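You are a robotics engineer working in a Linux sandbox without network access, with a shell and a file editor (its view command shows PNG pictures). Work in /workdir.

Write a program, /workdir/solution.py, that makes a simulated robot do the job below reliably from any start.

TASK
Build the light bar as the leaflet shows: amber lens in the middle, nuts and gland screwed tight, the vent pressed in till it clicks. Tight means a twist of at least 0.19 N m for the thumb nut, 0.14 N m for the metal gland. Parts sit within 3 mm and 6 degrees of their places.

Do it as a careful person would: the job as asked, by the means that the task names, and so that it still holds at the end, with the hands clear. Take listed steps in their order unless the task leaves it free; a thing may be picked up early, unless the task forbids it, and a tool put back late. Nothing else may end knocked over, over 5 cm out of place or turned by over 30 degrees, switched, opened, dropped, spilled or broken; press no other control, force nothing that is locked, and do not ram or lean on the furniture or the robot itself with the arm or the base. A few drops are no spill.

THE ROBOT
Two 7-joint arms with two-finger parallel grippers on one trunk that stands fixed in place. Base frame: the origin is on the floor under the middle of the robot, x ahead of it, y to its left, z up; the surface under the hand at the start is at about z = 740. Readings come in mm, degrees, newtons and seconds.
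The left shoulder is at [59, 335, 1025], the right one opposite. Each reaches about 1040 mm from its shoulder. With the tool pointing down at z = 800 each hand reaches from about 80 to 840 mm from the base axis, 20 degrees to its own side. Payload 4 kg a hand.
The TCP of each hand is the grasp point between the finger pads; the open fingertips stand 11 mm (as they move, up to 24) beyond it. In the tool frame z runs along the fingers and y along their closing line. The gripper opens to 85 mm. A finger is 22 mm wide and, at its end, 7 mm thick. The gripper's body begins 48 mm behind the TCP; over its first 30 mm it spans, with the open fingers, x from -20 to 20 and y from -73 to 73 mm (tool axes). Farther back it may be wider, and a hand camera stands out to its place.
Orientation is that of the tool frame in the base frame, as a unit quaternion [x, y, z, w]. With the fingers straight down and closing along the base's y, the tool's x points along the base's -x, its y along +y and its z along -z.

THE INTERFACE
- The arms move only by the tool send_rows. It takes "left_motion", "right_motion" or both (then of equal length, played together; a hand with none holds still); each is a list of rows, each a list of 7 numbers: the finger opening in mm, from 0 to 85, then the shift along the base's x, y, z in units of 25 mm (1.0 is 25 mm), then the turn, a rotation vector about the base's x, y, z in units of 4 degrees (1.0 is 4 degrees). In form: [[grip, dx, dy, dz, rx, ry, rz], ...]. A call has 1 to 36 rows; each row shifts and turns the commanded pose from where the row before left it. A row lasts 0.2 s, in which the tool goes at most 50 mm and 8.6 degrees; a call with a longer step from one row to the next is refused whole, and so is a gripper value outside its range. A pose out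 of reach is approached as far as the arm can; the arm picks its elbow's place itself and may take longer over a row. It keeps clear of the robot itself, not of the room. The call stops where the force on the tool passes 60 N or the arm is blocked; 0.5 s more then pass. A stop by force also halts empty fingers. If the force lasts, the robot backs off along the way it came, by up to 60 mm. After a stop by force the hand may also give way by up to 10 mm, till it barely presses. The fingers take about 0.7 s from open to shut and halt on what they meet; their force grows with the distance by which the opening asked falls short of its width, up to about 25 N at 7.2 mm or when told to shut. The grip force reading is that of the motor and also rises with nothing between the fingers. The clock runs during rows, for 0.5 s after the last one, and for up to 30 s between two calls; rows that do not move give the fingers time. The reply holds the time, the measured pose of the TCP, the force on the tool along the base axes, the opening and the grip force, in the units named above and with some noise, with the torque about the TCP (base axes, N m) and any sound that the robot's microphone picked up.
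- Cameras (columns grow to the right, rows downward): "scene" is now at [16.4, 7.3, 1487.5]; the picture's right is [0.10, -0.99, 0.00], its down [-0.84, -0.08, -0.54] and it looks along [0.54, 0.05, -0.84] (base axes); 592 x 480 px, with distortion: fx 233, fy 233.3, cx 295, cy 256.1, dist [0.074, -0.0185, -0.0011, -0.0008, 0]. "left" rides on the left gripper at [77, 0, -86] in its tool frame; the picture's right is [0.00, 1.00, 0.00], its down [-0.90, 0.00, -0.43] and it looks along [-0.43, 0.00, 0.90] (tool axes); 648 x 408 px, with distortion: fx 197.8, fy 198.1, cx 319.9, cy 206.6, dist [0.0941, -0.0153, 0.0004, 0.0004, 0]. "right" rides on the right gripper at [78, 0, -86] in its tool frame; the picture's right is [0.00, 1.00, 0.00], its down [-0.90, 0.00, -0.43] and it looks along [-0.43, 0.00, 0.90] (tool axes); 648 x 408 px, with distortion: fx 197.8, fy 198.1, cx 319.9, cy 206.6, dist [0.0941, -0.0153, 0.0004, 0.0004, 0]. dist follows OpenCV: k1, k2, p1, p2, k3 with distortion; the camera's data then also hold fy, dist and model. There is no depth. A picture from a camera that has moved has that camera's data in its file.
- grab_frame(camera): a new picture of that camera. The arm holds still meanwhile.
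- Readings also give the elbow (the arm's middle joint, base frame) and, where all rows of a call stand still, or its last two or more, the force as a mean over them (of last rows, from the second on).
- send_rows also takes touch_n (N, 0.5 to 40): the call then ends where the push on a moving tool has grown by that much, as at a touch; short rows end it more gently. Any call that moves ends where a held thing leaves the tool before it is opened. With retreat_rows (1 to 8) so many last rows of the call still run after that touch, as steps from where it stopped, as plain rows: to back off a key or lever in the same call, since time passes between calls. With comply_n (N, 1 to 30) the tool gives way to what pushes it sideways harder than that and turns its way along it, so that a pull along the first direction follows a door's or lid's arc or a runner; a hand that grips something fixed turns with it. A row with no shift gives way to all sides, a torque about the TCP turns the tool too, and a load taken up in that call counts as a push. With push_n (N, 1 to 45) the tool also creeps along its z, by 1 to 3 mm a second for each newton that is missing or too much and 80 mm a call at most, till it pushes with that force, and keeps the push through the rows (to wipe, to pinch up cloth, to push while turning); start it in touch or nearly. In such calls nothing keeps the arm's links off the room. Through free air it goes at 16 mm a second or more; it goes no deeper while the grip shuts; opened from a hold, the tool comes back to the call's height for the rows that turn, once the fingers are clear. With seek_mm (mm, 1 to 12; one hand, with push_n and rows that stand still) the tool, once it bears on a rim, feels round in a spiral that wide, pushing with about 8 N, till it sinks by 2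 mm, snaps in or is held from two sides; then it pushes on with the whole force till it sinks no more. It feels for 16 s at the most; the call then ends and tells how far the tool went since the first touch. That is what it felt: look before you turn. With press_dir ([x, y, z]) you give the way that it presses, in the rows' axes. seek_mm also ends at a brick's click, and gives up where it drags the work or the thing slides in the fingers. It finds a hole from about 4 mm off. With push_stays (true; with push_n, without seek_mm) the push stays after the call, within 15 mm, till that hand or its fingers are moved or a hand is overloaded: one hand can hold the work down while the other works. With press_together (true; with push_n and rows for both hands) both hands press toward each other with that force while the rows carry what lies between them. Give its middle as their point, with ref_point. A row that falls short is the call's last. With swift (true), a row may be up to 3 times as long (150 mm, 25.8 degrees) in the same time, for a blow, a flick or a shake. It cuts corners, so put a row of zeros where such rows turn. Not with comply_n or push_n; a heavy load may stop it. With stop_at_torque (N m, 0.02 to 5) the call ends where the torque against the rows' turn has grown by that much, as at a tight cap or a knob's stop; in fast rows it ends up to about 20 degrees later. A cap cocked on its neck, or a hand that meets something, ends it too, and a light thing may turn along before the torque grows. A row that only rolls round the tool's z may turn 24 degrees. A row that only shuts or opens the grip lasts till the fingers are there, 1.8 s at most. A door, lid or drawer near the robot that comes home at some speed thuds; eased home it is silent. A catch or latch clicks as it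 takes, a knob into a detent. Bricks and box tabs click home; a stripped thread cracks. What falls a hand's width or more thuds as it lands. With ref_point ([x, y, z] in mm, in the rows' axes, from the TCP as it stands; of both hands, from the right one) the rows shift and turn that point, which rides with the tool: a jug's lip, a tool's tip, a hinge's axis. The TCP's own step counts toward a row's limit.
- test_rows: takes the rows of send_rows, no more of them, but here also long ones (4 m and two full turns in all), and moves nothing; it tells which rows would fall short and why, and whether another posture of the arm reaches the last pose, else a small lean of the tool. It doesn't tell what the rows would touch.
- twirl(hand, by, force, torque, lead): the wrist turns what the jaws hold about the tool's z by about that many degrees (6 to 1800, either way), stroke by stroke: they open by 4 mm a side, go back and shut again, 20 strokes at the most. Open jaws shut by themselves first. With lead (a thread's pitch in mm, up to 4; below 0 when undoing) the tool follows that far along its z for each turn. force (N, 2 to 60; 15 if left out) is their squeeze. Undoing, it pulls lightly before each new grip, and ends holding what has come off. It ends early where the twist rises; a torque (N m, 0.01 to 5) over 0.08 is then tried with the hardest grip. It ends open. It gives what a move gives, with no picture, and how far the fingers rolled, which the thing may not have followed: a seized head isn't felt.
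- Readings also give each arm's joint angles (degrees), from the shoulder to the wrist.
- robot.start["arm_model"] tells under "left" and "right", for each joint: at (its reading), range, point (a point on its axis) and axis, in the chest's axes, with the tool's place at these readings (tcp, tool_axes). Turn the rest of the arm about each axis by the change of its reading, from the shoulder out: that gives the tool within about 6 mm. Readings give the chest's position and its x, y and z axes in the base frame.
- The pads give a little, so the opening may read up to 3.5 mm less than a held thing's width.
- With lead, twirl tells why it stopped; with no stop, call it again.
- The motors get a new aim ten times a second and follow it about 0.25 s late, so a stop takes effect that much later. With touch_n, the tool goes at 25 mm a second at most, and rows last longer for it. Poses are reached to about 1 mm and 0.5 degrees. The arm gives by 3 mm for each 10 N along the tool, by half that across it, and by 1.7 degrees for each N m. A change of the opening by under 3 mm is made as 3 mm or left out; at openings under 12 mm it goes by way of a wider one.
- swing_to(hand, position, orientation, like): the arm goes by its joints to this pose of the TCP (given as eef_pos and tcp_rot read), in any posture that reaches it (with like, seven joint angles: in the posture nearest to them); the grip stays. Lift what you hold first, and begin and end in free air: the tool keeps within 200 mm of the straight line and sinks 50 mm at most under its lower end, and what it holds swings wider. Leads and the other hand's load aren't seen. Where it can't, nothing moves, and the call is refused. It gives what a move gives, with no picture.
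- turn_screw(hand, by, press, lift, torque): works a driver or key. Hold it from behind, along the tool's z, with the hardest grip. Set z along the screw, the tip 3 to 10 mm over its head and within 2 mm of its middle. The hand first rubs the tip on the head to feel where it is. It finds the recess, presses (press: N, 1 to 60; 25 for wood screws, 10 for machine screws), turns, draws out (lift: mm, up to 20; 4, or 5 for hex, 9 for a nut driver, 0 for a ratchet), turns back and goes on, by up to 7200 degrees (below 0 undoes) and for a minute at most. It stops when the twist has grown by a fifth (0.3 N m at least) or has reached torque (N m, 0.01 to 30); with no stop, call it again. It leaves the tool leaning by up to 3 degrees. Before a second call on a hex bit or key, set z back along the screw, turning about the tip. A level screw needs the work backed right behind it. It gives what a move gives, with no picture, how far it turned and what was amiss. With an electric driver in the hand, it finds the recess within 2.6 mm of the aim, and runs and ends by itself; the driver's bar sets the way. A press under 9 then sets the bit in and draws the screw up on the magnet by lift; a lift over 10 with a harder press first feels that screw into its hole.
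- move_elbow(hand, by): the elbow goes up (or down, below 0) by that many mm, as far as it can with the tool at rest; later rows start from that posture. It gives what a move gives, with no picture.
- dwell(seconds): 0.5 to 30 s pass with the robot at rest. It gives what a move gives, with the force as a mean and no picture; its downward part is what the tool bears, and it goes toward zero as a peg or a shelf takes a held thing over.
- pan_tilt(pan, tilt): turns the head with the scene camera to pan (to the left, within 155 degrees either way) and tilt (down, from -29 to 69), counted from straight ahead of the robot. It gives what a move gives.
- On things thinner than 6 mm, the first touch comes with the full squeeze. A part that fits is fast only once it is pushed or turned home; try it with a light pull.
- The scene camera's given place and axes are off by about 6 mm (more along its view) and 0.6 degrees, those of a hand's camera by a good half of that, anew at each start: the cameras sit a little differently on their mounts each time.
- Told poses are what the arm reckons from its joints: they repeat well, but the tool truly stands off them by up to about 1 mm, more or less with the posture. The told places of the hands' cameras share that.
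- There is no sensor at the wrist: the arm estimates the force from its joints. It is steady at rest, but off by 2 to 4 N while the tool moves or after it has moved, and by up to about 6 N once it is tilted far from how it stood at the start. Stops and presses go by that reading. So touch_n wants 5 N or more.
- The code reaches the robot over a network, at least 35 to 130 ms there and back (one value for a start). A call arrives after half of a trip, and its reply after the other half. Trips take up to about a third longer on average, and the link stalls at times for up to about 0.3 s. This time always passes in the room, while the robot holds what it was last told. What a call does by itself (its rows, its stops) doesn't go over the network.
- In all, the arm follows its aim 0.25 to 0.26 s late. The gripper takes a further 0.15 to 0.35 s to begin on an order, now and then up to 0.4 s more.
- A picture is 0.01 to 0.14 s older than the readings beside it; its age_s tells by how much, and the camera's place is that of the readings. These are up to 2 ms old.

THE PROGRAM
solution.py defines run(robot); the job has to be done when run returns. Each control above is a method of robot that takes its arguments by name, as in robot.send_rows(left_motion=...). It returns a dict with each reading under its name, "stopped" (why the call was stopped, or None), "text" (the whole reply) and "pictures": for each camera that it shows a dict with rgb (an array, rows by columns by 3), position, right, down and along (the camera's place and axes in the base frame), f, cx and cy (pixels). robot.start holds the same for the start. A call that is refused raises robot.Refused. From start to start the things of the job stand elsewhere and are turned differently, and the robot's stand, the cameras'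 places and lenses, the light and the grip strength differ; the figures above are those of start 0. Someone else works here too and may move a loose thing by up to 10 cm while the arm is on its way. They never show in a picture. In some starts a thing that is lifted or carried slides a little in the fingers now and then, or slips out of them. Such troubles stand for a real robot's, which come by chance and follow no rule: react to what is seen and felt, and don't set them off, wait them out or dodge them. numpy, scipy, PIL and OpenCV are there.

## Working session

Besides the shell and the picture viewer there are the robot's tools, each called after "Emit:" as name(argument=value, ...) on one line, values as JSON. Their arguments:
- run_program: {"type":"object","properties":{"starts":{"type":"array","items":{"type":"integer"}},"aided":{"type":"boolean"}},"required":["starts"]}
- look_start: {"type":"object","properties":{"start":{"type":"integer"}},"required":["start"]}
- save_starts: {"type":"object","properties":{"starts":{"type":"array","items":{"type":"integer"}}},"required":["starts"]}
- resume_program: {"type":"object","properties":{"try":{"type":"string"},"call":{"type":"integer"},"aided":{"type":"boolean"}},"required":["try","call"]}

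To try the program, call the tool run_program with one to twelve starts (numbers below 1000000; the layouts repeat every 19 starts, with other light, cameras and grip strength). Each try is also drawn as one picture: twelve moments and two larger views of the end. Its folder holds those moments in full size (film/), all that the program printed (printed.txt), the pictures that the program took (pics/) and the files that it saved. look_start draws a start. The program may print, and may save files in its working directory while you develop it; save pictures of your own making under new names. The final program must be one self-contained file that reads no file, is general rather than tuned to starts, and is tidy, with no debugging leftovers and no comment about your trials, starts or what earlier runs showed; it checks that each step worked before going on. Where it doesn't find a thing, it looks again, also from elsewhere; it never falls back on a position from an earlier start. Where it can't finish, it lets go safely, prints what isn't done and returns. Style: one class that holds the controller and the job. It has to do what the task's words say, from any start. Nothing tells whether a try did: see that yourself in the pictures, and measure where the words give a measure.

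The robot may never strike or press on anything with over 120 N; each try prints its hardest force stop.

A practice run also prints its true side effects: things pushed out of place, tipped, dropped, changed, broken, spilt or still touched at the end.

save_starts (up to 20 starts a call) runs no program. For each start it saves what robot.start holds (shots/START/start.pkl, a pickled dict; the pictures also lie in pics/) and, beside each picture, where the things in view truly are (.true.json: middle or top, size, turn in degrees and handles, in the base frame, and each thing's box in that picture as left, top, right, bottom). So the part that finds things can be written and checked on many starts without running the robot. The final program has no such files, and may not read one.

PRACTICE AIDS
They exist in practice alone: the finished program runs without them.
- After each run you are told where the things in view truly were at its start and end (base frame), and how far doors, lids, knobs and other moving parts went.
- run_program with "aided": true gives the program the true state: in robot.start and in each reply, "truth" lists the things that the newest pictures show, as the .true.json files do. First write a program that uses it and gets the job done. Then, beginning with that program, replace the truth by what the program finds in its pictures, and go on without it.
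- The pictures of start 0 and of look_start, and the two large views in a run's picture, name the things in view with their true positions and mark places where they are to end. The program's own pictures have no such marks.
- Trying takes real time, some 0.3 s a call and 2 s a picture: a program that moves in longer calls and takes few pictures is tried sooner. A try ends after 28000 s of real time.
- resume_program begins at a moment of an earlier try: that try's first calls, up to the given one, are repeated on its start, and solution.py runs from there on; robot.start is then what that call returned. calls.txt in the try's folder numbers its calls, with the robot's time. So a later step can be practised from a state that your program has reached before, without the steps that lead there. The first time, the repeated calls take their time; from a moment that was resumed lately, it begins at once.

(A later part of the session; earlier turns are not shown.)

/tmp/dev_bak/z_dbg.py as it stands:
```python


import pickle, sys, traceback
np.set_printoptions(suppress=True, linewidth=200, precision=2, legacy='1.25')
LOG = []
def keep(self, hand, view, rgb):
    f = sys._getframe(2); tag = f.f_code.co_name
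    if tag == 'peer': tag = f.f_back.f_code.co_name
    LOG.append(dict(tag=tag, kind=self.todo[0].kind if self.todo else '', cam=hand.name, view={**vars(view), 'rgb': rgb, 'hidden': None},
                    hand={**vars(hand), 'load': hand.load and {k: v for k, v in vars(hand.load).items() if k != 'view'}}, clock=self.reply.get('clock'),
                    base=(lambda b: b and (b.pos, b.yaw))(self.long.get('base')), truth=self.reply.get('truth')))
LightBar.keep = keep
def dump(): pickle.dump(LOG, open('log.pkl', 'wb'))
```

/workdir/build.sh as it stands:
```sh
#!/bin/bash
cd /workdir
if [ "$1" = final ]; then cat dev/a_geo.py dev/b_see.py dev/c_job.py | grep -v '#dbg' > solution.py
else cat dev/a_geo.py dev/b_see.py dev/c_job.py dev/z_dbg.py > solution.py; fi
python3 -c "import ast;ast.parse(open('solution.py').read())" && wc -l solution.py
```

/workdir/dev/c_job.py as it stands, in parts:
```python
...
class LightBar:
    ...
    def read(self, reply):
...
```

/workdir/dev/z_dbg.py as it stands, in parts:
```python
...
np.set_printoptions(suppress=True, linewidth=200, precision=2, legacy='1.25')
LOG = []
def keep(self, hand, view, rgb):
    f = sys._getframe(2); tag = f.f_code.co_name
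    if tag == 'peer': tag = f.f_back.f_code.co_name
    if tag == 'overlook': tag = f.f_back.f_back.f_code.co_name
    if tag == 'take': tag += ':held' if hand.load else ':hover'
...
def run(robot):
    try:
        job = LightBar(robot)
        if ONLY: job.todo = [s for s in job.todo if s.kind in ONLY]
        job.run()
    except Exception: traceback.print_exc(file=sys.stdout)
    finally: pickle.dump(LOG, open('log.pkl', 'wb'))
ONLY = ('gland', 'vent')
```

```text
   [84 survey]   [85 survey]   [86 survey]   [87 survey]   [88 survey]   [89 survey]   [90 survey]   [91 survey]   [92 survey]   [93 survey]   [94 survey]   [95 survey]   [96 survey]   [97 survey]Setback: no gasket in sight
   [98 survey]   [99 survey]   [100 survey]   [101 survey]   [102 survey]   [103 survey]   [104 survey]   [105 survey]   [106 survey]   [107 survey]   [108 survey]   [109 survey]   [110 survey]   [111 survey]Setback: no gasket in sight
'base'
Not done: gland, vent

start 3: the program ran to its end; ended at 706 s after 372 calls; force stops 0; side effects: none; picture: runs/034_start3/film.png
truly, at the start (base frame, mm): finned lamp base middle [631.0, -92.0, 759.0], turned -84.0 degrees; potted driver middle [780.0, 151.0, 751.0], turned 113.0 degrees; led module middle [494.0, 163.0, 744.0], turned 169.0 degrees; reflector cup middle [483.0, 247.0, 752.0], turned -52.0 degrees; flood lens middle [630.0, 280.0, 749.0], turned -140.0 degrees; led module middle [498.0, 343.0, 744.0], turned 79.0 degrees; reflector cup middle [656.0, 383.0, 752.0], turned -68.0 degrees; amber lens middle [811.0, 251.0, 749.0], turned 157.0 degrees; led module middle [485.0, 93.0, 744.0], turned 135.0 degrees; reflector cup middle [631.0, 209.0, 752.0], turned 39.0 degrees; flood lens middle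 [637.0, 137.0, 749.0], turned -60.0 degrees; lamp gasket middle [492.0, -164.0, 754.0], turned -87.0 degrees; lamp hood middle [775.0, -66.0, 761.0], turned -92.0 degrees; thumb nut middle [445.0, -398.0, 749.0], turned 151.0 degrees; thumb nut middle [749.0, -310.0, 749.0], turned -49.0 degrees; thumb nut middle [495.0, -348.0, 749.0], turned -105.0 degrees
truly, at the end (base frame, mm): finned lamp base middle [631.0, -92.0, 759.0], turned -84.0 degrees; potted driver middle [780.0, 151.0, 751.0], turned 113.0 degrees; led module middle [494.0, 163.0, 744.0], turned 169.0 degrees; reflector cup middle [483.0, 247.0, 752.0], turned -52.0 degrees; flood lens middle [630.0, 280.0, 749.0], turned -140.0 degrees; led module middle [498.0, 343.0, 744.0], turned 79.0 degrees; reflector cup middle [656.0, 383.0, 752.0], turned -68.0 degrees; amber lens middle [811.0, 251.0, 749.0], turned 157.0 degrees; led module middle [485.0, 93.0, 744.0], turned 135.0 degrees; reflector cup middle [631.0, 209.0, 752.0], turned 39.0 degrees; flood lens middle [637.0, 137.0, 749.0], turned -60.0 degrees; lamp gasket middle [492.0, -164.0, 754.0], turned -87.0 degrees; lamp hood middle [775.0, -66.0, 761.0], turned -92.0 degrees; thumb nut middle [445.0, -398.0, 749.0], turned 151.0 degrees; thumb nut middle [749.0, -310.0, 749.0], turned -49.0 degrees; thumb nut middle [495.0, -348.0, 749.0], turned -105.0 degrees
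   [0 survey]   [1 survey]   [2 survey]   [3 survey]   [4 survey]   [5 survey]   [6 survey]   [7 survey]   [8 survey]   [9 survey]   [10 survey]   [11 survey]   [12 survey]   [13 survey]Setback: no gasket in sight
   [14 survey]   [15 survey]   [16 survey]   [17 survey]   [18 survey]   [19 survey]   [20 survey]   [21 survey]   [22 survey]   [23 survey]   [24 survey]   [25 survey]   [26 survey]   [27 survey]Setback: no gasket in sight
   [28 survey]   [29 survey]   [30 survey]   [31 survey]   [32 survey]   [33 survey]   [34 survey]   [35 survey]   [36 survey]   [37 survey]   [38 survey]   [39 survey]   [40 survey]   [41 survey]Setback: no gasket in sight
   [42 survey]   [43 survey]   [44 survey]   [45 survey]   [46 survey]   [47 survey]   [48 survey]   [49 survey]   [50 survey]   [51 survey]   [52 survey]   [53 survey]   [54 survey]   [55 survey]Setback: no gasket in sight
   [56 survey]   [57 survey]   [58 survey]   [59 survey]   [60 survey]   [61 survey]   [62 survey]   [63 survey]   [64 survey]   [65 survey]   [66 survey]   [67 survey]   [68 survey]   [69 survey]Setback: no gasket in sight
   [70 survey]   [71 survey]   [72 survey]   [73 survey]   [74 survey]   [75 survey]   [76 survey]   [77 survey]   [78 survey]   [79 survey]   [80 survey]   [81 survey]   [82 survey]   [83 survey]Setback: no gasket in sight
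   [84 survey]   [85 survey]   [86 survey]   [87 survey]   [88 survey]   [89 survey]   [90 survey]   [91 survey]   [92 survey]   [93 survey]   [94 survey]   [95 survey]   [96 survey]   [97 survey]Setback: no gasket in sight
   [98 survey]   [99 survey]   [100 survey]   [101 survey]   [102 survey]   [103 survey]   [104 survey]   [105 survey]   [106 survey]   [107 survey]   [108 survey]   [109 survey]   [110 survey]   [111 survey]Setback: no gasket in sight
'base'
Not done: gland, vent

start 4: the program ran to its end; ended at 711 s after 372 calls; force stops 0; side effects: none; picture: runs/034_start4/film.png
truly, at the start (base frame, mm): finned lamp base middle [575.0, -2.0, 759.0], turned -90.0 degrees; potted driver middle [499.0, 218.0, 751.0], turned 42.0 degrees; led module middle [423.0, 364.0, 744.0], turned -90.0 degrees; reflector cup middle [588.0, 373.0, 752.0], turned 95.0 degrees; flood lens middle [525.0, 370.0, 749.0], turned 26.0 degrees; led module middle [460.0, 292.0, 744.0], turned -101.0 degrees; reflector cup middle [705.0, 285.0, 752.0], turned -45.0 degrees; amber lens middle [535.0, 509.0, 749.0], turned -128.0 degrees; led module middle [416.0, 193.0, 744.0], turned 14.0 degrees; reflector cup middle [776.0, 395.0, 752.0], turned 89.0 degrees; flood lens middle [599.0, 227.0, 749.0], turned -92.0 degrees; lamp gasket middle [457.0, 9.0, 754.0], turned -94.0 degrees; lamp hood middle [701.0, 37.0, 761.0], turned 90.0 degrees; thumb nut middle [490.0, -207.0, 749.0], turned 144.0 degrees; thumb nut middle [500.0, -387.0, 749.0], turned 99.0 degrees; thumb nut middle [537.0, -320.0, 749.0], turned -105.0 degrees
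truly, at the end (base frame, mm): finned lamp base middle [575.0, -2.0, 759.0], turned -90.0 degrees; potted driver middle [499.0, 218.0, 751.0], turned 42.0 degrees; led module middle [423.0, 364.0, 744.0], turned -90.0 degrees; reflector cup middle [588.0, 373.0, 752.0], turned 95.0 degrees; flood lens middle [525.0, 370.0, 749.0], turned 26.0 degrees; led module middle [460.0, 292.0, 744.0], turned -101.0 degrees; reflector cup middle [705.0, 285.0, 752.0], turned -45.0 degrees; amber lens middle [535.0, 509.0, 749.0], turned -128.0 degrees; led module middle [416.0, 193.0, 744.0], turned 14.0 degrees; reflector cup middle [776.0, 395.0, 752.0], turned 89.0 degrees; flood lens middle [599.0, 227.0, 749.0], turned -92.0 degrees; lamp gasket middle [457.0, 9.0, 754.0], turned -94.0 degrees; lamp hood middle [701.0, 37.0, 761.0], turned 90.0 degrees; thumb nut middle [490.0, -207.0, 749.0], turned 144.0 degrees; thumb nut middle [500.0, -387.0, 749.0], turned 99.0 degrees; thumb nut middle [537.0, -320.0, 749.0], turned -105.0 degrees
   [0 survey]   [1 survey]   [2 survey]   [3 survey]   [4 survey]   [5 survey]   [6 survey]   [7 survey]   [8 survey]   [9 survey]   [10 survey]   [11 survey]   [12 survey]   [13 survey]Setback: no gasket in sight
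   [14 survey]   [15 survey]   [16 survey]   [17 survey]   [18 survey]   [19 survey]   [20 survey]   [21 survey]   [22 survey]   [23 survey]   [24 survey]   [25 survey]   [26 survey]   [27 survey]Setback: no gasket in sight
   [28 survey]   [29 survey]   [30 survey]   [31 survey]   [32 survey]   [33 survey]   [34 survey]   [35 survey]   [36 survey]   [37 survey]   [38 survey]   [39 survey]   [40 survey]   [41 survey]Setback: no gasket in sight
   [42 survey]   [43 survey]   [44 survey]   [45 survey]   [46 survey]   [47 survey]   [48 survey]   [49 survey]   [50 survey]   [51 survey]   [52 survey]   [53 survey]   [54 survey]   [55 survey]Setback: no gasket in sight
   [56 survey]   [57 survey]   [58 survey]   [59 survey]   [60 survey]   [61 survey]   [62 survey]   [63 survey]   [64 survey]   [65 survey]   [66 survey]   [67 survey]   [68 survey]   [69 survey]Setback: no gasket in sight
   [70 survey]   [71 survey]   [72 survey]   [73 survey]   [74 survey]   [75 survey]   [76 survey]   [77 survey]   [78 survey]   [79 survey]   [80 survey]   [81 survey]   [82 survey]   [83 survey]Setback: no gasket in sight
   [84 survey]   [85 survey]   [86 survey]   [87 survey]   [88 survey]   [89 survey]   [90 survey]   [91 survey]   [92 survey]   [93 survey]   [94 survey]   [95 survey]   [96 survey]   [97 survey]Setback: no gasket in sight
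   [98 survey]   [99 survey]   [100 survey]   [101 survey]   [102 survey]   [103 survey]   [104 survey]   [105 survey]   [106 survey]   [107 survey]   [108 survey]   [109 survey]   [110 survey]   [111 survey]Setback: no gasket in sight
'base'
Not done: gland, vent

start 5: the program ran to its end; ended at 708 s after 372 calls; force stops 0; side effects: none; picture: runs/034_start5/film.png
truly, at the start (base frame, mm): finned lamp base middle [613.0, 21.0, 759.0], turned -92.0 degrees; potted driver middle [698.0, 276.0, 751.0], turned -107.0 degrees; led module middle [560.0, 346.0, 744.0], turned 169.0 degrees; reflector cup middle [805.0, 274.0, 752.0], turned 1.0 degrees; flood lens middle [562.0, 497.0, 749.0], turned -116.0 degrees; led module middle [458.0, 413.0, 744.0], turned -130.0 degrees; reflector cup middle [546.0, 268.0, 752.0], turned 89.0 degrees; amber lens middle [727.0, 444.0, 749.0], turned 13.0 degrees; led module middle [898.0, 193.0, 744.0], turned -158.0 degrees; reflector cup middle [457.0, 180.0, 752.0], turned 104.0 degrees; flood lens middle [633.0, 247.0, 749.0], turned -85.0 degrees; lamp gasket middle [494.0, -4.0, 754.0], turned -94.0 degrees; lamp hood middle [727.0, 26.0, 761.0], turned -93.0 degrees; thumb nut middle [763.0, -172.0, 749.0], turned 158.0 degrees; thumb nut middle [446.0, -227.0, 749.0], turned -25.0 degrees; thumb nut middle [755.0, -253.0, 749.0], turned -62.0 degrees
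truly, at the end (base frame, mm): finned lamp base middle [613.0, 21.0, 759.0], turned -92.0 degrees; potted driver middle [698.0, 276.0, 751.0], turned -107.0 degrees; led module middle [560.0, 346.0, 744.0], turned 169.0 degrees; reflector cup middle [805.0, 274.0, 752.0], turned 1.0 degrees; flood lens middle [562.0, 497.0, 749.0], turned -116.0 degrees; led module middle [458.0, 413.0, 744.0], turned -130.0 degrees; reflector cup middle [546.0, 268.0, 752.0], turned 89.0 degrees; amber lens middle [727.0, 444.0, 749.0], turned 13.0 degrees; led module middle [898.0, 193.0, 744.0], turned -158.0 degrees; reflector cup middle [457.0, 180.0, 752.0], turned 104.0 degrees; flood lens middle [633.0, 247.0, 749.0], turned -85.0 degrees; lamp gasket middle [494.0, -4.0, 754.0], turned -94.0 degrees; lamp hood middle [727.0, 26.0, 761.0], turned -93.0 degrees; thumb nut middle [763.0, -172.0, 749.0], turned 158.0 degrees; thumb nut middle [446.0, -227.0, 749.0], turned -25.0 degrees; thumb nut middle [755.0, -253.0, 749.0], turned -62.0 degrees
   [0 survey]   [1 survey]   [2 survey]   [3 survey]   [4 survey]   [5 survey]   [6 survey]   [7 survey]   [8 survey]   [9 survey]   [10 survey]   [11 survey]   [12 survey]   [13 survey]Setback: no gasket in sight
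   [14 survey]   [15 survey]   [16 survey]   [17 survey]   [18 survey]   [19 survey]   [20 survey]   [21 survey]   [22 survey]   [23 survey]   [24 survey]   [25 survey]   [26 survey]   [27 survey]Setback: no gasket in sight
   [28 survey]   [29 survey]   [30 survey]   [31 survey]   [32 survey]   [33 survey]   [34 survey]   [35 survey]   [36 survey]   [37 survey]   [38 survey]   [39 survey]   [40 survey]   [41 survey]Setback: no gasket in sight
   [42 survey]   [43 survey]   [44 survey]   [45 survey]   [46 survey]   [47 survey]   [48 survey]   [49 survey]   [50 survey]   [51 survey]   [52 survey]   [53 survey]   [54 survey]   [55 survey]Setback: no gasket in sight
   [56 survey]   [57 survey]   [58 survey]   [59 survey]   [60 survey]   [61 survey]   [62 survey]   [63 survey]   [64 survey]   [65 survey]   [66 survey]   [67 survey]   [68 survey]   [69 survey]Setback: no gasket in sight
   [70 survey]   [71 survey]   [72 survey]   [73 survey]   [74 survey]   [75 survey]   [76 survey]   [77 survey]   [78 survey]   [79 survey]   [80 survey]   [81 survey]   [82 survey]   [83 survey]Setback: no gasket in sight
   [84 survey]   [85 survey]   [86 survey]   [87 survey]   [88 survey]   [89 survey]   [90 survey]   [91 survey]   [92 survey]   [93 survey]   [94 survey]   [95 survey]   [96 survey]   [97 survey]Setback: no gasket in sight
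   [98 survey]   [99 survey]   [100 survey]   [101 survey]   [102 survey]   [103 survey]   [104 survey]   [105 survey]   [106 survey]   [107 survey]   [108 survey]   [109 survey]   [110 survey]   [111 survey]Setback: no gasket in sight
'base'
Not done: gland, vent

start 6: the program ran to its end; ended at 724 s after 372 calls; force stops 0; side effects: none; picture: runs/034_start6/film.png
truly, at the start (base frame, mm): finned lamp base middle [637.0, -52.0, 759.0], turned -89.0 degrees; potted driver middle [790.0, 218.0, 751.0], turned -110.0 degrees; led module middle [528.0, 419.0, 744.0], turned 126.0 degrees; reflector cup middle [512.0, 107.0, 752.0], turned -98.0 degrees; flood lens middle [559.0, 207.0, 749.0], turned -96.0 degrees; led module middle [455.0, 342.0, 744.0], turned -129.0 degrees; reflector cup middle [527.0, 320.0, 752.0], turned 40.0 degrees; amber lens middle [694.0, 400.0, 749.0], turned 170.0 degrees; led module middle [683.0, 179.0, 744.0], turned -116.0 degrees; reflector cup middle [716.0, 268.0, 752.0], turned -39.0 degrees; flood lens middle [834.0, 147.0, 749.0], turned -159.0 degrees; lamp gasket middle [504.0, -93.0, 754.0], turned -88.0 degrees; lamp hood middle [799.0, -83.0, 761.0], turned -96.0 degrees; thumb nut middle [536.0, -266.0, 749.0], turned 92.0 degrees; thumb nut middle [500.0, -380.0, 749.0], turned 36.0 degrees; thumb nut middle [419.0, -139.0, 749.0], turned 80.0 degrees
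truly, at the end (base frame, mm): finned lamp base middle [637.0, -52.0, 759.0], turned -89.0 degrees; potted driver middle [790.0, 218.0, 751.0], turned -110.0 degrees; led module middle [528.0, 419.0, 744.0], turned 126.0 degrees; reflector cup middle [512.0, 107.0, 752.0], turned -98.0 degrees; flood lens middle [559.0, 207.0, 749.0], turned -96.0 degrees; led module middle [455.0, 342.0, 744.0], turned -129.0 degrees; reflector cup middle [527.0, 320.0, 752.0], turned 40.0 degrees; amber lens middle [694.0, 400.0, 749.0], turned 170.0 degrees; led module middle [683.0, 179.0, 744.0], turned -116.0 degrees; reflector cup middle [716.0, 268.0, 752.0], turned -39.0 degrees; flood lens middle [834.0, 147.0, 749.0], turned -159.0 degrees; lamp gasket middle [504.0, -93.0, 754.0], turned -88.0 degrees; lamp hood middle [799.0, -83.0, 761.0], turned -96.0 degrees; thumb nut middle [536.0, -266.0, 749.0], turned 92.0 degrees; thumb nut middle [500.0, -380.0, 749.0], turned 36.0 degrees; thumb nut middle [419.0, -139.0, 749.0], turned 80.0 degrees
   [0 survey]   [1 survey]   [2 survey]   [3 survey]   [4 survey]   [5 survey]   [6 survey]   [7 survey]   [8 survey]   [9 survey]   [10 survey]   [11 survey]   [12 survey]   [13 survey]Setback: no gasket in sight
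   [14 survey]   [15 survey]   [16 survey]   [17 survey]   [18 survey]   [19 survey]   [20 survey]   [21 survey]   [22 survey]   [23 survey]   [24 survey]   [25 survey]   [26 survey]   [27 survey]Setback: no gasket in sight
   [28 survey]   [29 survey]   [30 survey]   [31 survey]   [32 survey]   [33 survey]   [34 survey]   [35 survey]   [36 survey]   [37 survey]   [38 survey]   [39 survey]   [40 survey]   [41 survey]Setback: no gasket in sight
   [42 survey]   [43 survey]   [44 survey]   [45 survey]   [46 survey]   [47 survey]   [48 survey]   [49 survey]   [50 survey]   [51 survey]   [52 survey]   [53 survey]   [54 survey]   [55 survey]Setback: no gasket in sight
   [56 survey]   [57 survey]   [58 survey]   [59 survey]   [60 survey]   [61 survey]   [62 survey]   [63 survey]   [64 survey]   [65 survey]   [66 survey]   [67 survey]   [68 survey]   [69 survey]Setback: no gasket in sight
   [70 survey]   [71 survey]   [72 survey]   [73 survey]   [74 survey]   [75 survey]   [76 survey]   [77 survey]   [78 survey]   [79 survey]   [80 survey]   [81 survey]   [82 survey]   [83 survey]Setback: no gasket in sight
   [84 survey]   [85 survey]   [86 survey]   [87 survey]   [88 survey]   [89 survey]   [90 survey]   [91 survey]   [92 survey]   [93 survey]   [94 survey]   [95 survey]   [96 survey]   [97 survey]Setback: no gasket in sight
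   [98 survey]   [99 survey]   [100 survey]   [101 survey]   [102 survey]   [103 survey]   [104 survey]   [105 survey]   [106 survey]   [107 survey]   [108 survey]   [109 survey]   [110 survey]   [111 survey]Setback: no gasket in sight
'base'
Not done: gland, vent

start 7: the program ran to its end; ended at 705 s after 372 calls; force stops 0; side effects: none; picture: runs/034_start7/film.png
truly, at the start (base frame, mm): finned lamp base middle [561.0, -27.0, 759.0], turned -93.0 degrees; potted driver middle [404.0, 168.0, 751.0], turned 122.0 degrees; led module middle [467.0, 353.0, 744.0], turned -140.0 degrees; reflector cup middle [429.0, 429.0, 752.0], turned -69.0 degrees; flood lens middle [726.0, 335.0, 749.0], turned -120.0 degrees; led module middle [419.0, 279.0, 744.0], turned 24.0 degrees; reflector cup middle [709.0, 414.0, 752.0], turned 160.0 degrees; amber lens middle [709.0, 239.0, 749.0], turned -66.0 degrees; led module middle [644.0, 311.0, 744.0], turned -20.0 degrees; reflector cup middle [531.0, 261.0, 752.0], turned -35.0 degrees; flood lens middle [488.0, 195.0, 749.0], turned 20.0 degrees; lamp gasket middle [438.0, -46.0, 754.0], turned -90.0 degrees; lamp hood middle [709.0, 44.0, 761.0], turned 94.0 degrees; thumb nut middle [410.0, -344.0, 749.0], turned 94.0 degrees; thumb nut middle [415.0, -418.0, 749.0], turned 177.0 degrees; thumb nut middle [760.0, -412.0, 749.0], turned -128.0 degrees
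truly, at the end (base frame, mm): finned lamp base middle [561.0, -27.0, 759.0], turned -93.0 degrees; potted driver middle [404.0, 168.0, 751.0], turned 122.0 degrees; led module middle [467.0, 353.0, 744.0], turned -140.0 degrees; reflector cup middle [429.0, 429.0, 752.0], turned -69.0 degrees; flood lens middle [726.0, 335.0, 749.0], turned -120.0 degrees; led module middle [419.0, 279.0, 744.0], turned 24.0 degrees; reflector cup middle [709.0, 414.0, 752.0], turned 160.0 degrees; amber lens middle [709.0, 239.0, 749.0], turned -66.0 degrees; led module middle [644.0, 311.0, 744.0], turned -20.0 degrees; reflector cup middle [531.0, 261.0, 752.0], turned -35.0 degrees; flood lens middle [488.0, 195.0, 749.0], turned 20.0 degrees; lamp gasket middle [438.0, -46.0, 754.0], turned -90.0 degrees; lamp hood middle [709.0, 44.0, 761.0], turned 94.0 degrees; thumb nut middle [410.0, -344.0, 749.0], turned 94.0 degrees; thumb nut middle [415.0, -418.0, 749.0], turned 177.0 degrees; thumb nut middle [760.0, -412.0, 749.0], turned -128.0 degrees
   [0 survey]   [1 survey]   [2 survey]   [3 survey]   [4 survey]   [5 survey]   [6 survey]   [7 survey]   [8 survey]   [9 survey]   [10 survey]   [11 survey]   [12 survey]   [13 survey]Setback: no gasket in sight
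   [14 survey]   [15 survey]   [16 survey]   [17 survey]   [18 survey]   [19 survey]   [20 survey]   [21 survey]   [22 survey]   [23 survey]   [24 survey]   [25 survey]   [26 survey]   [27 survey]Setback: no gasket in sight
   [28 survey]   [29 survey]   [30 survey]   [31 survey]   [32 survey]   [33 survey]   [34 survey]   [35 survey]   [36 survey]   [37 survey]   [38 survey]   [39 survey]   [40 survey]   [41 survey]Setback: no gasket in sight
   [42 survey]   [43 survey]   [44 survey]   [45 survey]   [46 survey]   [47 survey]   [48 survey]   [49 survey]   [50 survey]   [51 survey]   [52 survey]   [53 survey]   [54 survey]   [55 survey]Setback: no gasket in sight
   [56 survey]   [57 survey]   [58 survey]   [59 survey]   [60 survey]   [61 survey]   [62 survey]   [63 survey]   [64 survey]   [65 survey]   [66 survey]   [67 survey]   [68 survey]   [69 survey]Setback: no gasket in sight
   [70 survey]   [71 survey]   [72 survey]   [73 survey]   [74 survey]   [75 survey]   [76 survey]   [77 survey]   [78 survey]   [79 survey]   [80 survey]   [81 survey]   [82 survey]   [83 survey]Setback: no gasket in sight
   [84 survey]   [85 survey]   [86 survey]   [87 survey]   [88 survey]   [89 survey]   [90 survey]   [91 survey]   [92 survey]   [93 survey]   [94 survey]   [95 survey]   [96 survey]   [97 survey]Setback: no gasket in sight
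   [98 survey]   [99 survey]   [100 survey]   [101 survey]   [102 survey]   [103 survey]   [104 survey]   [105 survey]   [106 survey]   [107 survey]   [108 survey]   [109 survey]   [110 survey]   [111 survey]Setback: no gasket in sight
'base'
Not done: gland, vent

start 8: the program ran to its end; ended at 704 s after 372 calls; force stops 0; side effects: none; picture: runs/034_start8/film.png
truly, at the start (base frame, mm): finned lamp base middle [600.0, -9.0, 759.0], turned -88.0 degrees; potted driver middle [484.0, 525.0, 751.0], turned 160.0 degrees; led module middle [410.0, 419.0, 744.0], turned 164.0 degrees; reflector cup middle [634.0, 397.0, 752.0], turned 60.0 degrees; flood lens middle [612.0, 497.0, 749.0], turned -99.0 degrees; led module middle [615.0, 269.0, 744.0], turned -18.0 degrees; reflector cup middle [603.0, 333.0, 752.0], turned -105.0 degrees; amber lens middle [491.0, 386.0, 749.0], turned -1.0 degrees; led module middle [476.0, 205.0, 744.0], turned -99.0 degrees; reflector cup middle [781.0, 279.0, 752.0], turned 149.0 degrees; flood lens middle [448.0, 276.0, 749.0], turned -105.0 degrees; lamp gasket middle [482.0, -10.0, 754.0], turned -90.0 degrees; lamp hood middle [707.0, 19.0, 761.0], turned -90.0 degrees; thumb nut middle [456.0, -306.0, 749.0], turned 171.0 degrees; thumb nut middle [708.0, -192.0, 749.0], turned -127.0 degrees; thumb nut middle [377.0, -38.0, 749.0], turned 82.0 degrees
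truly, at the end (base frame, mm): finned lamp base middle [600.0, -9.0, 759.0], turned -88.0 degrees; potted driver middle [484.0, 525.0, 751.0], turned 160.0 degrees; led module middle [410.0, 419.0, 744.0], turned 164.0 degrees; reflector cup middle [634.0, 397.0, 752.0], turned 60.0 degrees; flood lens middle [612.0, 497.0, 749.0], turned -99.0 degrees; led module middle [615.0, 269.0, 744.0], turned -18.0 degrees; reflector cup middle [603.0, 333.0, 752.0], turned -105.0 degrees; amber lens middle [491.0, 386.0, 749.0], turned -1.0 degrees; led module middle [476.0, 205.0, 744.0], turned -99.0 degrees; reflector cup middle [781.0, 279.0, 752.0], turned 149.0 degrees; flood lens middle [448.0, 276.0, 749.0], turned -105.0 degrees; lamp gasket middle [482.0, -10.0, 754.0], turned -90.0 degrees; lamp hood middle [707.0, 19.0, 761.0], turned -90.0 degrees; thumb nut middle [456.0, -306.0, 749.0], turned 171.0 degrees; thumb nut middle [708.0, -192.0, 749.0], turned -127.0 degrees; thumb nut middle [377.0, -38.0, 749.0], turned 82.0 degrees
   [0 survey]   [1 survey]   [2 survey]   [3 survey]   [4 survey]   [5 survey]   [6 survey]   [7 survey]   [8 survey]   [9 survey]   [10 survey]   [11 survey]   [12 survey]   [13 survey]Setback: no gasket in sight
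   [14 survey]   [15 survey]   [16 survey]   [17 survey]   [18 survey]   [19 survey]   [20 survey]   [21 survey]   [22 survey]   [23 survey]   [24 survey]   [25 survey]   [26 survey]   [27 survey]Setback: no gasket in sight
   [28 survey]   [29 survey]   [30 survey]   [31 survey]   [32 survey]   [33 survey]   [34 survey]   [35 survey]   [36 survey]   [37 survey]   [38 survey]   [39 survey]   [40 survey]   [41 survey]Setback: no gasket in sight
   [42 survey]   [43 survey]   [44 survey]   [45 survey]   [46 survey]   [47 survey]   [48 survey]   [49 survey]   [50 survey]   [51 survey]   [52 survey]   [53 survey]   [54 survey]   [55 survey]Setback: no gasket in sight
   [56 survey]   [57 survey]   [58 survey]   [59 survey]   [60 survey]   [61 survey]   [62 survey]   [63 survey]   [64 survey]   [65 survey]   [66 survey]   [67 survey]   [68 survey]   [69 survey]Setback: no gasket in sight
   [70 survey]   [71 survey]   [72 survey]   [73 survey]   [74 survey]   [75 survey]   [76 survey]   [77 survey]   [78 survey]   [79 survey]   [80 survey]   [81 survey]   [82 survey]   [83 survey]Setback: no gasket in sight
   [84 survey]   [85 survey]   [86 survey]   [87 survey]   [88 survey]   [89 survey]   [90 survey]   [91 survey]   [92 survey]   [93 survey]   [94 survey]   [95 survey]   [96 survey]   [97 survey]Setback: no gasket in sight
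   [98 survey]   [99 survey]   [100 survey]   [101 survey]   [102 survey]   [103 survey]   [104 survey]   [105 survey]   [106 survey]   [107 survey]   [108 survey]   [109 survey]   [110 survey]   [111 survey]Setback: no gasket in sight
'base'
Not done: gland, vent

start 9: the program ran to its end; ended at 695 s after 372 calls; force stops 0; side effects: none; picture: runs/034_start9/film.png
truly, at the start (base frame, mm): finned lamp base middle [595.0, 71.0, 759.0], turned -89.0 degrees; potted driver middle [677.0, 499.0, 751.0], turned -60.0 degrees; led module middle [473.0, 313.0, 744.0], turned 179.0 degrees; reflector cup middle [839.0, 318.0, 752.0], turned 91.0 degrees; flood lens middle [507.0, 487.0, 749.0], turned 82.0 degrees; led module middle [668.0, 373.0, 744.0], turned 140.0 degrees; reflector cup middle [400.0, 373.0, 752.0], turned 85.0 degrees; amber lens middle [662.0, 605.0, 749.0], turned -100.0 degrees; led module middle [479.0, 387.0, 744.0], turned -150.0 degrees; reflector cup middle [542.0, 555.0, 752.0], turned 14.0 degrees; flood lens middle [563.0, 330.0, 749.0], turned 62.0 degrees; lamp gasket middle [466.0, 88.0, 754.0], turned -87.0 degrees; lamp hood middle [715.0, 136.0, 761.0], turned -89.0 degrees; thumb nut middle [424.0, -167.0, 749.0], turned 57.0 degrees; thumb nut middle [733.0, -146.0, 749.0], turned -171.0 degrees; thumb nut middle [685.0, -84.0, 749.0], turned 34.0 degrees
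truly, at the end (base frame, mm): finned lamp base middle [595.0, 71.0, 759.0], turned -89.0 degrees; potted driver middle [677.0, 499.0, 751.0], turned -60.0 degrees; led module middle [473.0, 313.0, 744.0], turned 179.0 degrees; reflector cup middle [839.0, 318.0, 752.0], turned 91.0 degrees; flood lens middle [507.0, 487.0, 749.0], turned 82.0 degrees; led module middle [668.0, 373.0, 744.0], turned 140.0 degrees; reflector cup middle [400.0, 373.0, 752.0], turned 85.0 degrees; amber lens middle [662.0, 605.0, 749.0], turned -100.0 degrees; led module middle [479.0, 387.0, 744.0], turned -150.0 degrees; reflector cup middle [542.0, 555.0, 752.0], turned 14.0 degrees; flood lens middle [563.0, 330.0, 749.0], turned 62.0 degrees; lamp gasket middle [466.0, 88.0, 754.0], turned -87.0 degrees; lamp hood middle [715.0, 136.0, 761.0], turned -89.0 degrees; thumb nut middle [424.0, -167.0, 749.0], turned 57.0 degrees; thumb nut middle [733.0, -146.0, 749.0], turned -171.0 degrees; thumb nut middle [685.0, -84.0, 749.0], turned 34.0 degrees
   [0 survey]   [1 survey]   [2 survey]   [3 survey]   [4 survey]   [5 survey]   [6 survey]   [7 survey]   [8 survey]   [9 survey]   [10 survey]   [11 survey]   [12 survey]   [13 survey]Setback: no gasket in sight
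   [14 survey]   [15 survey]   [16 survey]   [17 survey]   [18 survey]   [19 survey]   [20 survey]   [21 survey]   [22 survey]   [23 survey]   [24 survey]   [25 survey]   [26 survey]   [27 survey]Setback: no gasket in sight
   [28 survey]   [29 survey]   [30 survey]   [31 survey]   [32 survey]   [33 survey]   [34 survey]   [35 survey]   [36 survey]   [37 survey]   [38 survey]   [39 survey]   [40 survey]   [41 survey]Setback: no gasket in sight
   [42 survey]   [43 survey]   [44 survey]   [45 survey]   [46 survey]   [47 survey]   [48 survey]   [49 survey]   [50 survey]   [51 survey]   [52 survey]   [53 survey]   [54 survey]   [55 survey]Setback: no gasket in sight
   [56 survey]   [57 survey]   [58 survey]   [59 survey]   [60 survey]   [61 survey]   [62 survey]   [63 survey]   [64 survey]   [65 survey]   [66 survey]   [67 survey]   [68 survey]   [69 survey]Setback: no gasket in sight
   [70 survey]   [71 survey]   [72 survey]   [73 survey]   [74 survey]   [75 survey]   [76 survey]   [77 survey]   [78 survey]   [79 survey]   [80 survey]   [81 survey]   [82 survey]   [83 survey]Setback: no gasket in sight
   [84 survey]   [85 survey]   [86 survey]   [87 survey]   [88 survey]   [89 survey]   [90 survey]   [91 survey]   [92 survey]   [93 survey]   [94 survey]   [95 survey]   [96 survey]   [97 survey]Setback: no gasket in sight
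   [98 survey]   [99 survey]   [100 survey]   [101 survey]   [102 survey]   [103 survey]   [104 survey]   [105 survey]   [106 survey]   [107 survey]   [108 survey]   [109 survey]   [110 survey]   [111 survey]Setback: no gasket in sight
'base'
Not done: gland, vent

start 10: the program ran to its end; ended at 699 s after 372 calls; force stops 0; side effects: none; picture: runs/034_start10/film.png
truly, at the start (base frame, mm): finned lamp base middle [611.0, -26.0, 759.0], turned -92.0 degrees; potted driver middle [726.0, 136.0, 751.0], turned -85.0 degrees; led module middle [467.0, 312.0, 744.0], turned 43.0 degrees; reflector cup middle [547.0, 215.0, 752.0], turned -180.0 degrees; flood lens middle [683.0, 280.0, 749.0], turned -143.0 degrees; led module middle [615.0, 340.0, 744.0], turned -81.0 degrees; reflector cup middle [566.0, 275.0, 752.0], turned 158.0 degrees; amber lens middle [534.0, 464.0, 749.0], turned 117.0 degrees; led module middle [890.0, 166.0, 744.0], turned 62.0 degrees; reflector cup middle [512.0, 381.0, 752.0], turned -162.0 degrees; flood lens middle [717.0, 201.0, 749.0], turned -174.0 degrees; lamp gasket middle [482.0, -27.0, 754.0], turned -90.0 degrees; lamp hood middle [772.0, -60.0, 761.0], turned -88.0 degrees; thumb nut middle [457.0, -263.0, 749.0], turned 173.0 degrees; thumb nut middle [581.0, -231.0, 749.0], turned -18.0 degrees; thumb nut middle [789.0, -248.0, 749.0], turned 162.0 degrees
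truly, at the end (base frame, mm): finned lamp base middle [611.0, -26.0, 759.0], turned -92.0 degrees; potted driver middle [726.0, 136.0, 751.0], turned -85.0 degrees; led module middle [467.0, 312.0, 744.0], turned 43.0 degrees; reflector cup middle [547.0, 215.0, 752.0], turned -180.0 degrees; flood lens middle [683.0, 280.0, 749.0], turned -143.0 degrees; led module middle [615.0, 340.0, 744.0], turned -81.0 degrees; reflector cup middle [566.0, 275.0, 752.0], turned 158.0 degrees; amber lens middle [534.0, 464.0, 749.0], turned 117.0 degrees; led module middle [890.0, 166.0, 744.0], turned 62.0 degrees; reflector cup middle [512.0, 381.0, 752.0], turned -162.0 degrees; flood lens middle [717.0, 201.0, 749.0], turned -174.0 degrees; lamp gasket middle [482.0, -27.0, 754.0], turned -90.0 degrees; lamp hood middle [772.0, -60.0, 761.0], turned -88.0 degrees; thumb nut middle [457.0, -263.0, 749.0], turned 173.0 degrees; thumb nut middle [581.0, -231.0, 749.0], turned -18.0 degrees; thumb nut middle [789.0, -248.0, 749.0], turned 162.0 degrees
   [0 survey]   [1 survey]   [2 survey]   [3 survey]   [4 survey]   [5 survey]   [6 survey]   [7 survey]   [8 survey]   [9 survey]   [10 survey]   [11 survey]   [12 survey]   [13 survey]Setback: no gasket in sight
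   [14 survey]   [15 survey]   [16 survey]   [17 survey]   [18 survey]   [19 survey]   [20 survey]   [21 survey]   [22 survey]   [23 survey]   [24 survey]   [25 survey]   [26 survey]   [27 survey]Setback: no gasket in sight
   [28 survey]   [29 survey]   [30 survey]   [31 survey]   [32 survey]   [33 survey]   [34 survey]   [35 survey]   [36 survey]   [37 survey]   [38 survey]   [39 survey]   [40 survey]   [41 survey]Setback: no gasket in sight
   [42 survey]   [43 survey]   [44 survey]   [45 survey]   [46 survey]   [47 survey]   [48 survey]   [49 survey]   [50 survey]   [51 survey]   [52 survey]   [53 survey]   [54 survey]   [55 survey]Setback: no gasket in sight
   [56 survey]   [57 survey]   [58 survey]   [59 survey]   [60 survey]   [61 survey]   [62 survey]   [63 survey]   [64 survey]   [65 survey]   [66 survey]   [67 survey]   [68 survey]   [69 survey]Setback: no gasket in sight
   [70 survey]   [71 survey]   [72 survey]   [73 survey]   [74 survey]   [75 survey]   [76 survey]   [77 survey]   [78 survey]   [79 survey]   [80 survey]   [81 survey]   [82 survey]   [83 survey]Setback: no gasket in sight
   [84 survey]   [85 survey]   [86 survey]   [87 survey]   [88 survey]   [89 survey]   [90 survey]   [91 survey]   [92 survey]   [93 survey]   [94 survey]   [95 survey]   [96 survey]   [97 survey]Setback: no gasket in sight
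   [98 survey]   [99 survey]   [100 survey]   [101 survey]   [102 survey]   [103 survey]   [104 survey]   [105 survey]   [106 survey]   [107 survey]   [108 survey]   [109 survey]   [110 survey]   [111 survey]Setback: no gasket in sight
'base'
Not done: gland, vent

start 11: the program ran to its end; ended at 718 s after 372 calls; force stops 0; side effects: none; picture: runs/034_start11/film.png
truly, at the start (base frame, mm): finned lamp base middle [514.0, 42.0, 759.0], turned -87.0 degrees; potted driver middle [695.0, 209.0, 751.0], turned -38.0 degrees; led module middle [527.0, 318.0, 744.0], turned -36.0 degrees; reflector cup middle [541.0, 399.0, 752.0], turned -177.0 degrees; flood lens middle [586.0, 461.0, 749.0], turned -29.0 degrees; led module middle [331.0, 421.0, 744.0], turned 39.0 degrees; reflector cup middle [421.0, 523.0, 752.0], turned -134.0 degrees; amber lens middle [396.0, 358.0, 749.0], turned 98.0 degrees; led module middle [390.0, 240.0, 744.0], turned 132.0 degrees; reflector cup middle [624.0, 272.0, 752.0], turned 48.0 degrees; flood lens middle [614.0, 187.0, 749.0], turned 5.0 degrees; lamp gasket middle [389.0, 53.0, 754.0], turned -93.0 degrees; lamp hood middle [672.0, -6.0, 761.0], turned 103.0 degrees; thumb nut middle [356.0, -317.0, 749.0], turned 143.0 degrees; thumb nut middle [443.0, -201.0, 749.0], turned 150.0 degrees; thumb nut middle [348.0, -130.0, 749.0], turned 23.0 degrees
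truly, at the end (base frame, mm): finned lamp base middle [514.0, 42.0, 759.0], turned -87.0 degrees; potted driver middle [695.0, 209.0, 751.0], turned -38.0 degrees; led module middle [527.0, 318.0, 744.0], turned -36.0 degrees; reflector cup middle [541.0, 399.0, 752.0], turned -177.0 degrees; flood lens middle [586.0, 461.0, 749.0], turned -29.0 degrees; led module middle [331.0, 421.0, 744.0], turned 39.0 degrees; reflector cup middle [421.0, 523.0, 752.0], turned -134.0 degrees; amber lens middle [396.0, 358.0, 749.0], turned 98.0 degrees; led module middle [390.0, 240.0, 744.0], turned 132.0 degrees; reflector cup middle [624.0, 272.0, 752.0], turned 48.0 degrees; flood lens middle [614.0, 187.0, 749.0], turned 5.0 degrees; lamp gasket middle [389.0, 53.0, 754.0], turned -93.0 degrees; lamp hood middle [672.0, -6.0, 761.0], turned 103.0 degrees; thumb nut middle [356.0, -317.0, 749.0], turned 143.0 degrees; thumb nut middle [443.0, -201.0, 749.0], turned 150.0 degrees; thumb nut middle [348.0, -130.0, 749.0], turned 23.0 degrees
   [0 survey]   [1 survey]   [2 survey]   [3 survey]   [4 survey]   [5 survey]   [6 survey]   [7 survey]   [8 survey]   [9 survey]   [10 survey]   [11 survey]   [12 survey]   [13 survey]Setback: no gasket in sight
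   [14 survey]   [15 survey]   [16 survey]   [17 survey]   [18 survey]   [19 survey]   [20 survey]   [21 survey]   [22 survey]   [23 survey]   [24 survey]   [25 survey]   [26 survey]   [27 survey]Setback: no gasket in sight
   [28 survey]   [29 survey]   [30 survey]   [31 survey]   [32 survey]   [33 survey]   [34 survey]   [35 survey]   [36 survey]   [37 survey]   [38 survey]   [39 survey]   [40 survey]   [41 survey]Setback: no gasket in sight
   [42 survey]   [43 survey]   [44 survey]   [45 survey]   [46 survey]   [47 survey]   [48 survey]   [49 survey]   [50 survey]   [51 survey]   [52 survey]   [53 survey]   [54 survey]   [55 survey]Setback: no gasket in sight
   [56 survey]   [57 survey]   [58 survey]   [59 survey]   [60 survey]   [61 survey]   [62 survey]   [63 survey]   [64 survey]   [65 survey]   [66 survey]   [67 survey]   [68 survey]   [69 survey]Setback: no gasket in sight
   [70 survey]   [71 survey]   [72 survey]   [73 survey]   [74 survey]   [75 survey]   [76 survey]   [77 survey]   [78 survey]   [79 survey]   [80 survey]   [81 survey]   [82 survey]   [83 survey]Setback: no gasket in sight
   [84 survey]   [85 survey]   [86 survey]   [87 survey]   [88 survey]   [89 survey]   [90 survey]   [91 survey]   [92 survey]   [93 survey]   [94 survey]   [95 survey]   [96 survey]   [97 survey]Setback: no gasket in sight
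   [98 survey]   [99 survey]   [100 survey]   [101 survey]   [102 survey]   [103 survey]   [104 survey]   [105 survey]   [106 survey]   [107 survey]   [108 survey]   [109 survey]   [110 survey]   [111 survey]Setback: no gasket in sight
'base'
Not done: gland, vent
```

```bash
cd /workdir && python3 - <<'E'
p='dev/z_dbg.py'; s=open(p).read()
s=s.replace("ONLY = ('gland', 'vent')","ONLY = ('gasket', 'hood', 'gland', 'vent')")
s=s.replace("LOG = []\n","""LOG = []
import builtins, io
TEXT = io.StringIO()
def print(*a, **k): builtins.print(*a, **{**k, 'file': TEXT})
""")
s=s.replace("traceback.print_exc(file=sys.stdout)","print(traceback.format_exc())")
s=s.replace("    finally: pickle.dump(LOG, open('log.pkl', 'wb'))","""    finally:
        pickle.dump(LOG, open('log.pkl', 'wb')); open('dev.txt', 'w').write(TEXT.getvalue())
        builtins.print(TEXT.getvalue().count('Setback:'), 'setbacks;', TEXT.getvalue().strip().split('\\n')[-1][-100:])""")
open(p,'w').write(s)
E
./build.sh; cat > tmp/sum.sh <<'E'
#!/bin/bash
# usage: sum.sh RUNNO
for d in $(ls -d /workdir/runs/$1_start* | sort -t t -k3 -n); do echo "== $(basename $d)"; awk '/^STEP/{k=$2} /drop/{ if ($0 !~ /drop 0.0 .* drop 0.0/) print "  "k, $0} /seat \(/{ if ($0 !~ /seat \(0, 0\)/) print "  "k,$0} /heard|FINAL|unflip |Error|Not done|short \[/{print "  "k,$0} /Setback:/{sub(/.*Setback:/,"!"); print "  "k, $0}' $d/dev.txt | tr -s ' ' | cut -c1-${2:-130} | uniq -c | sed 's/^ *1 //' ; done
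E
chmod +x tmp/sum.sh
```

```text
1075 solution.py
```

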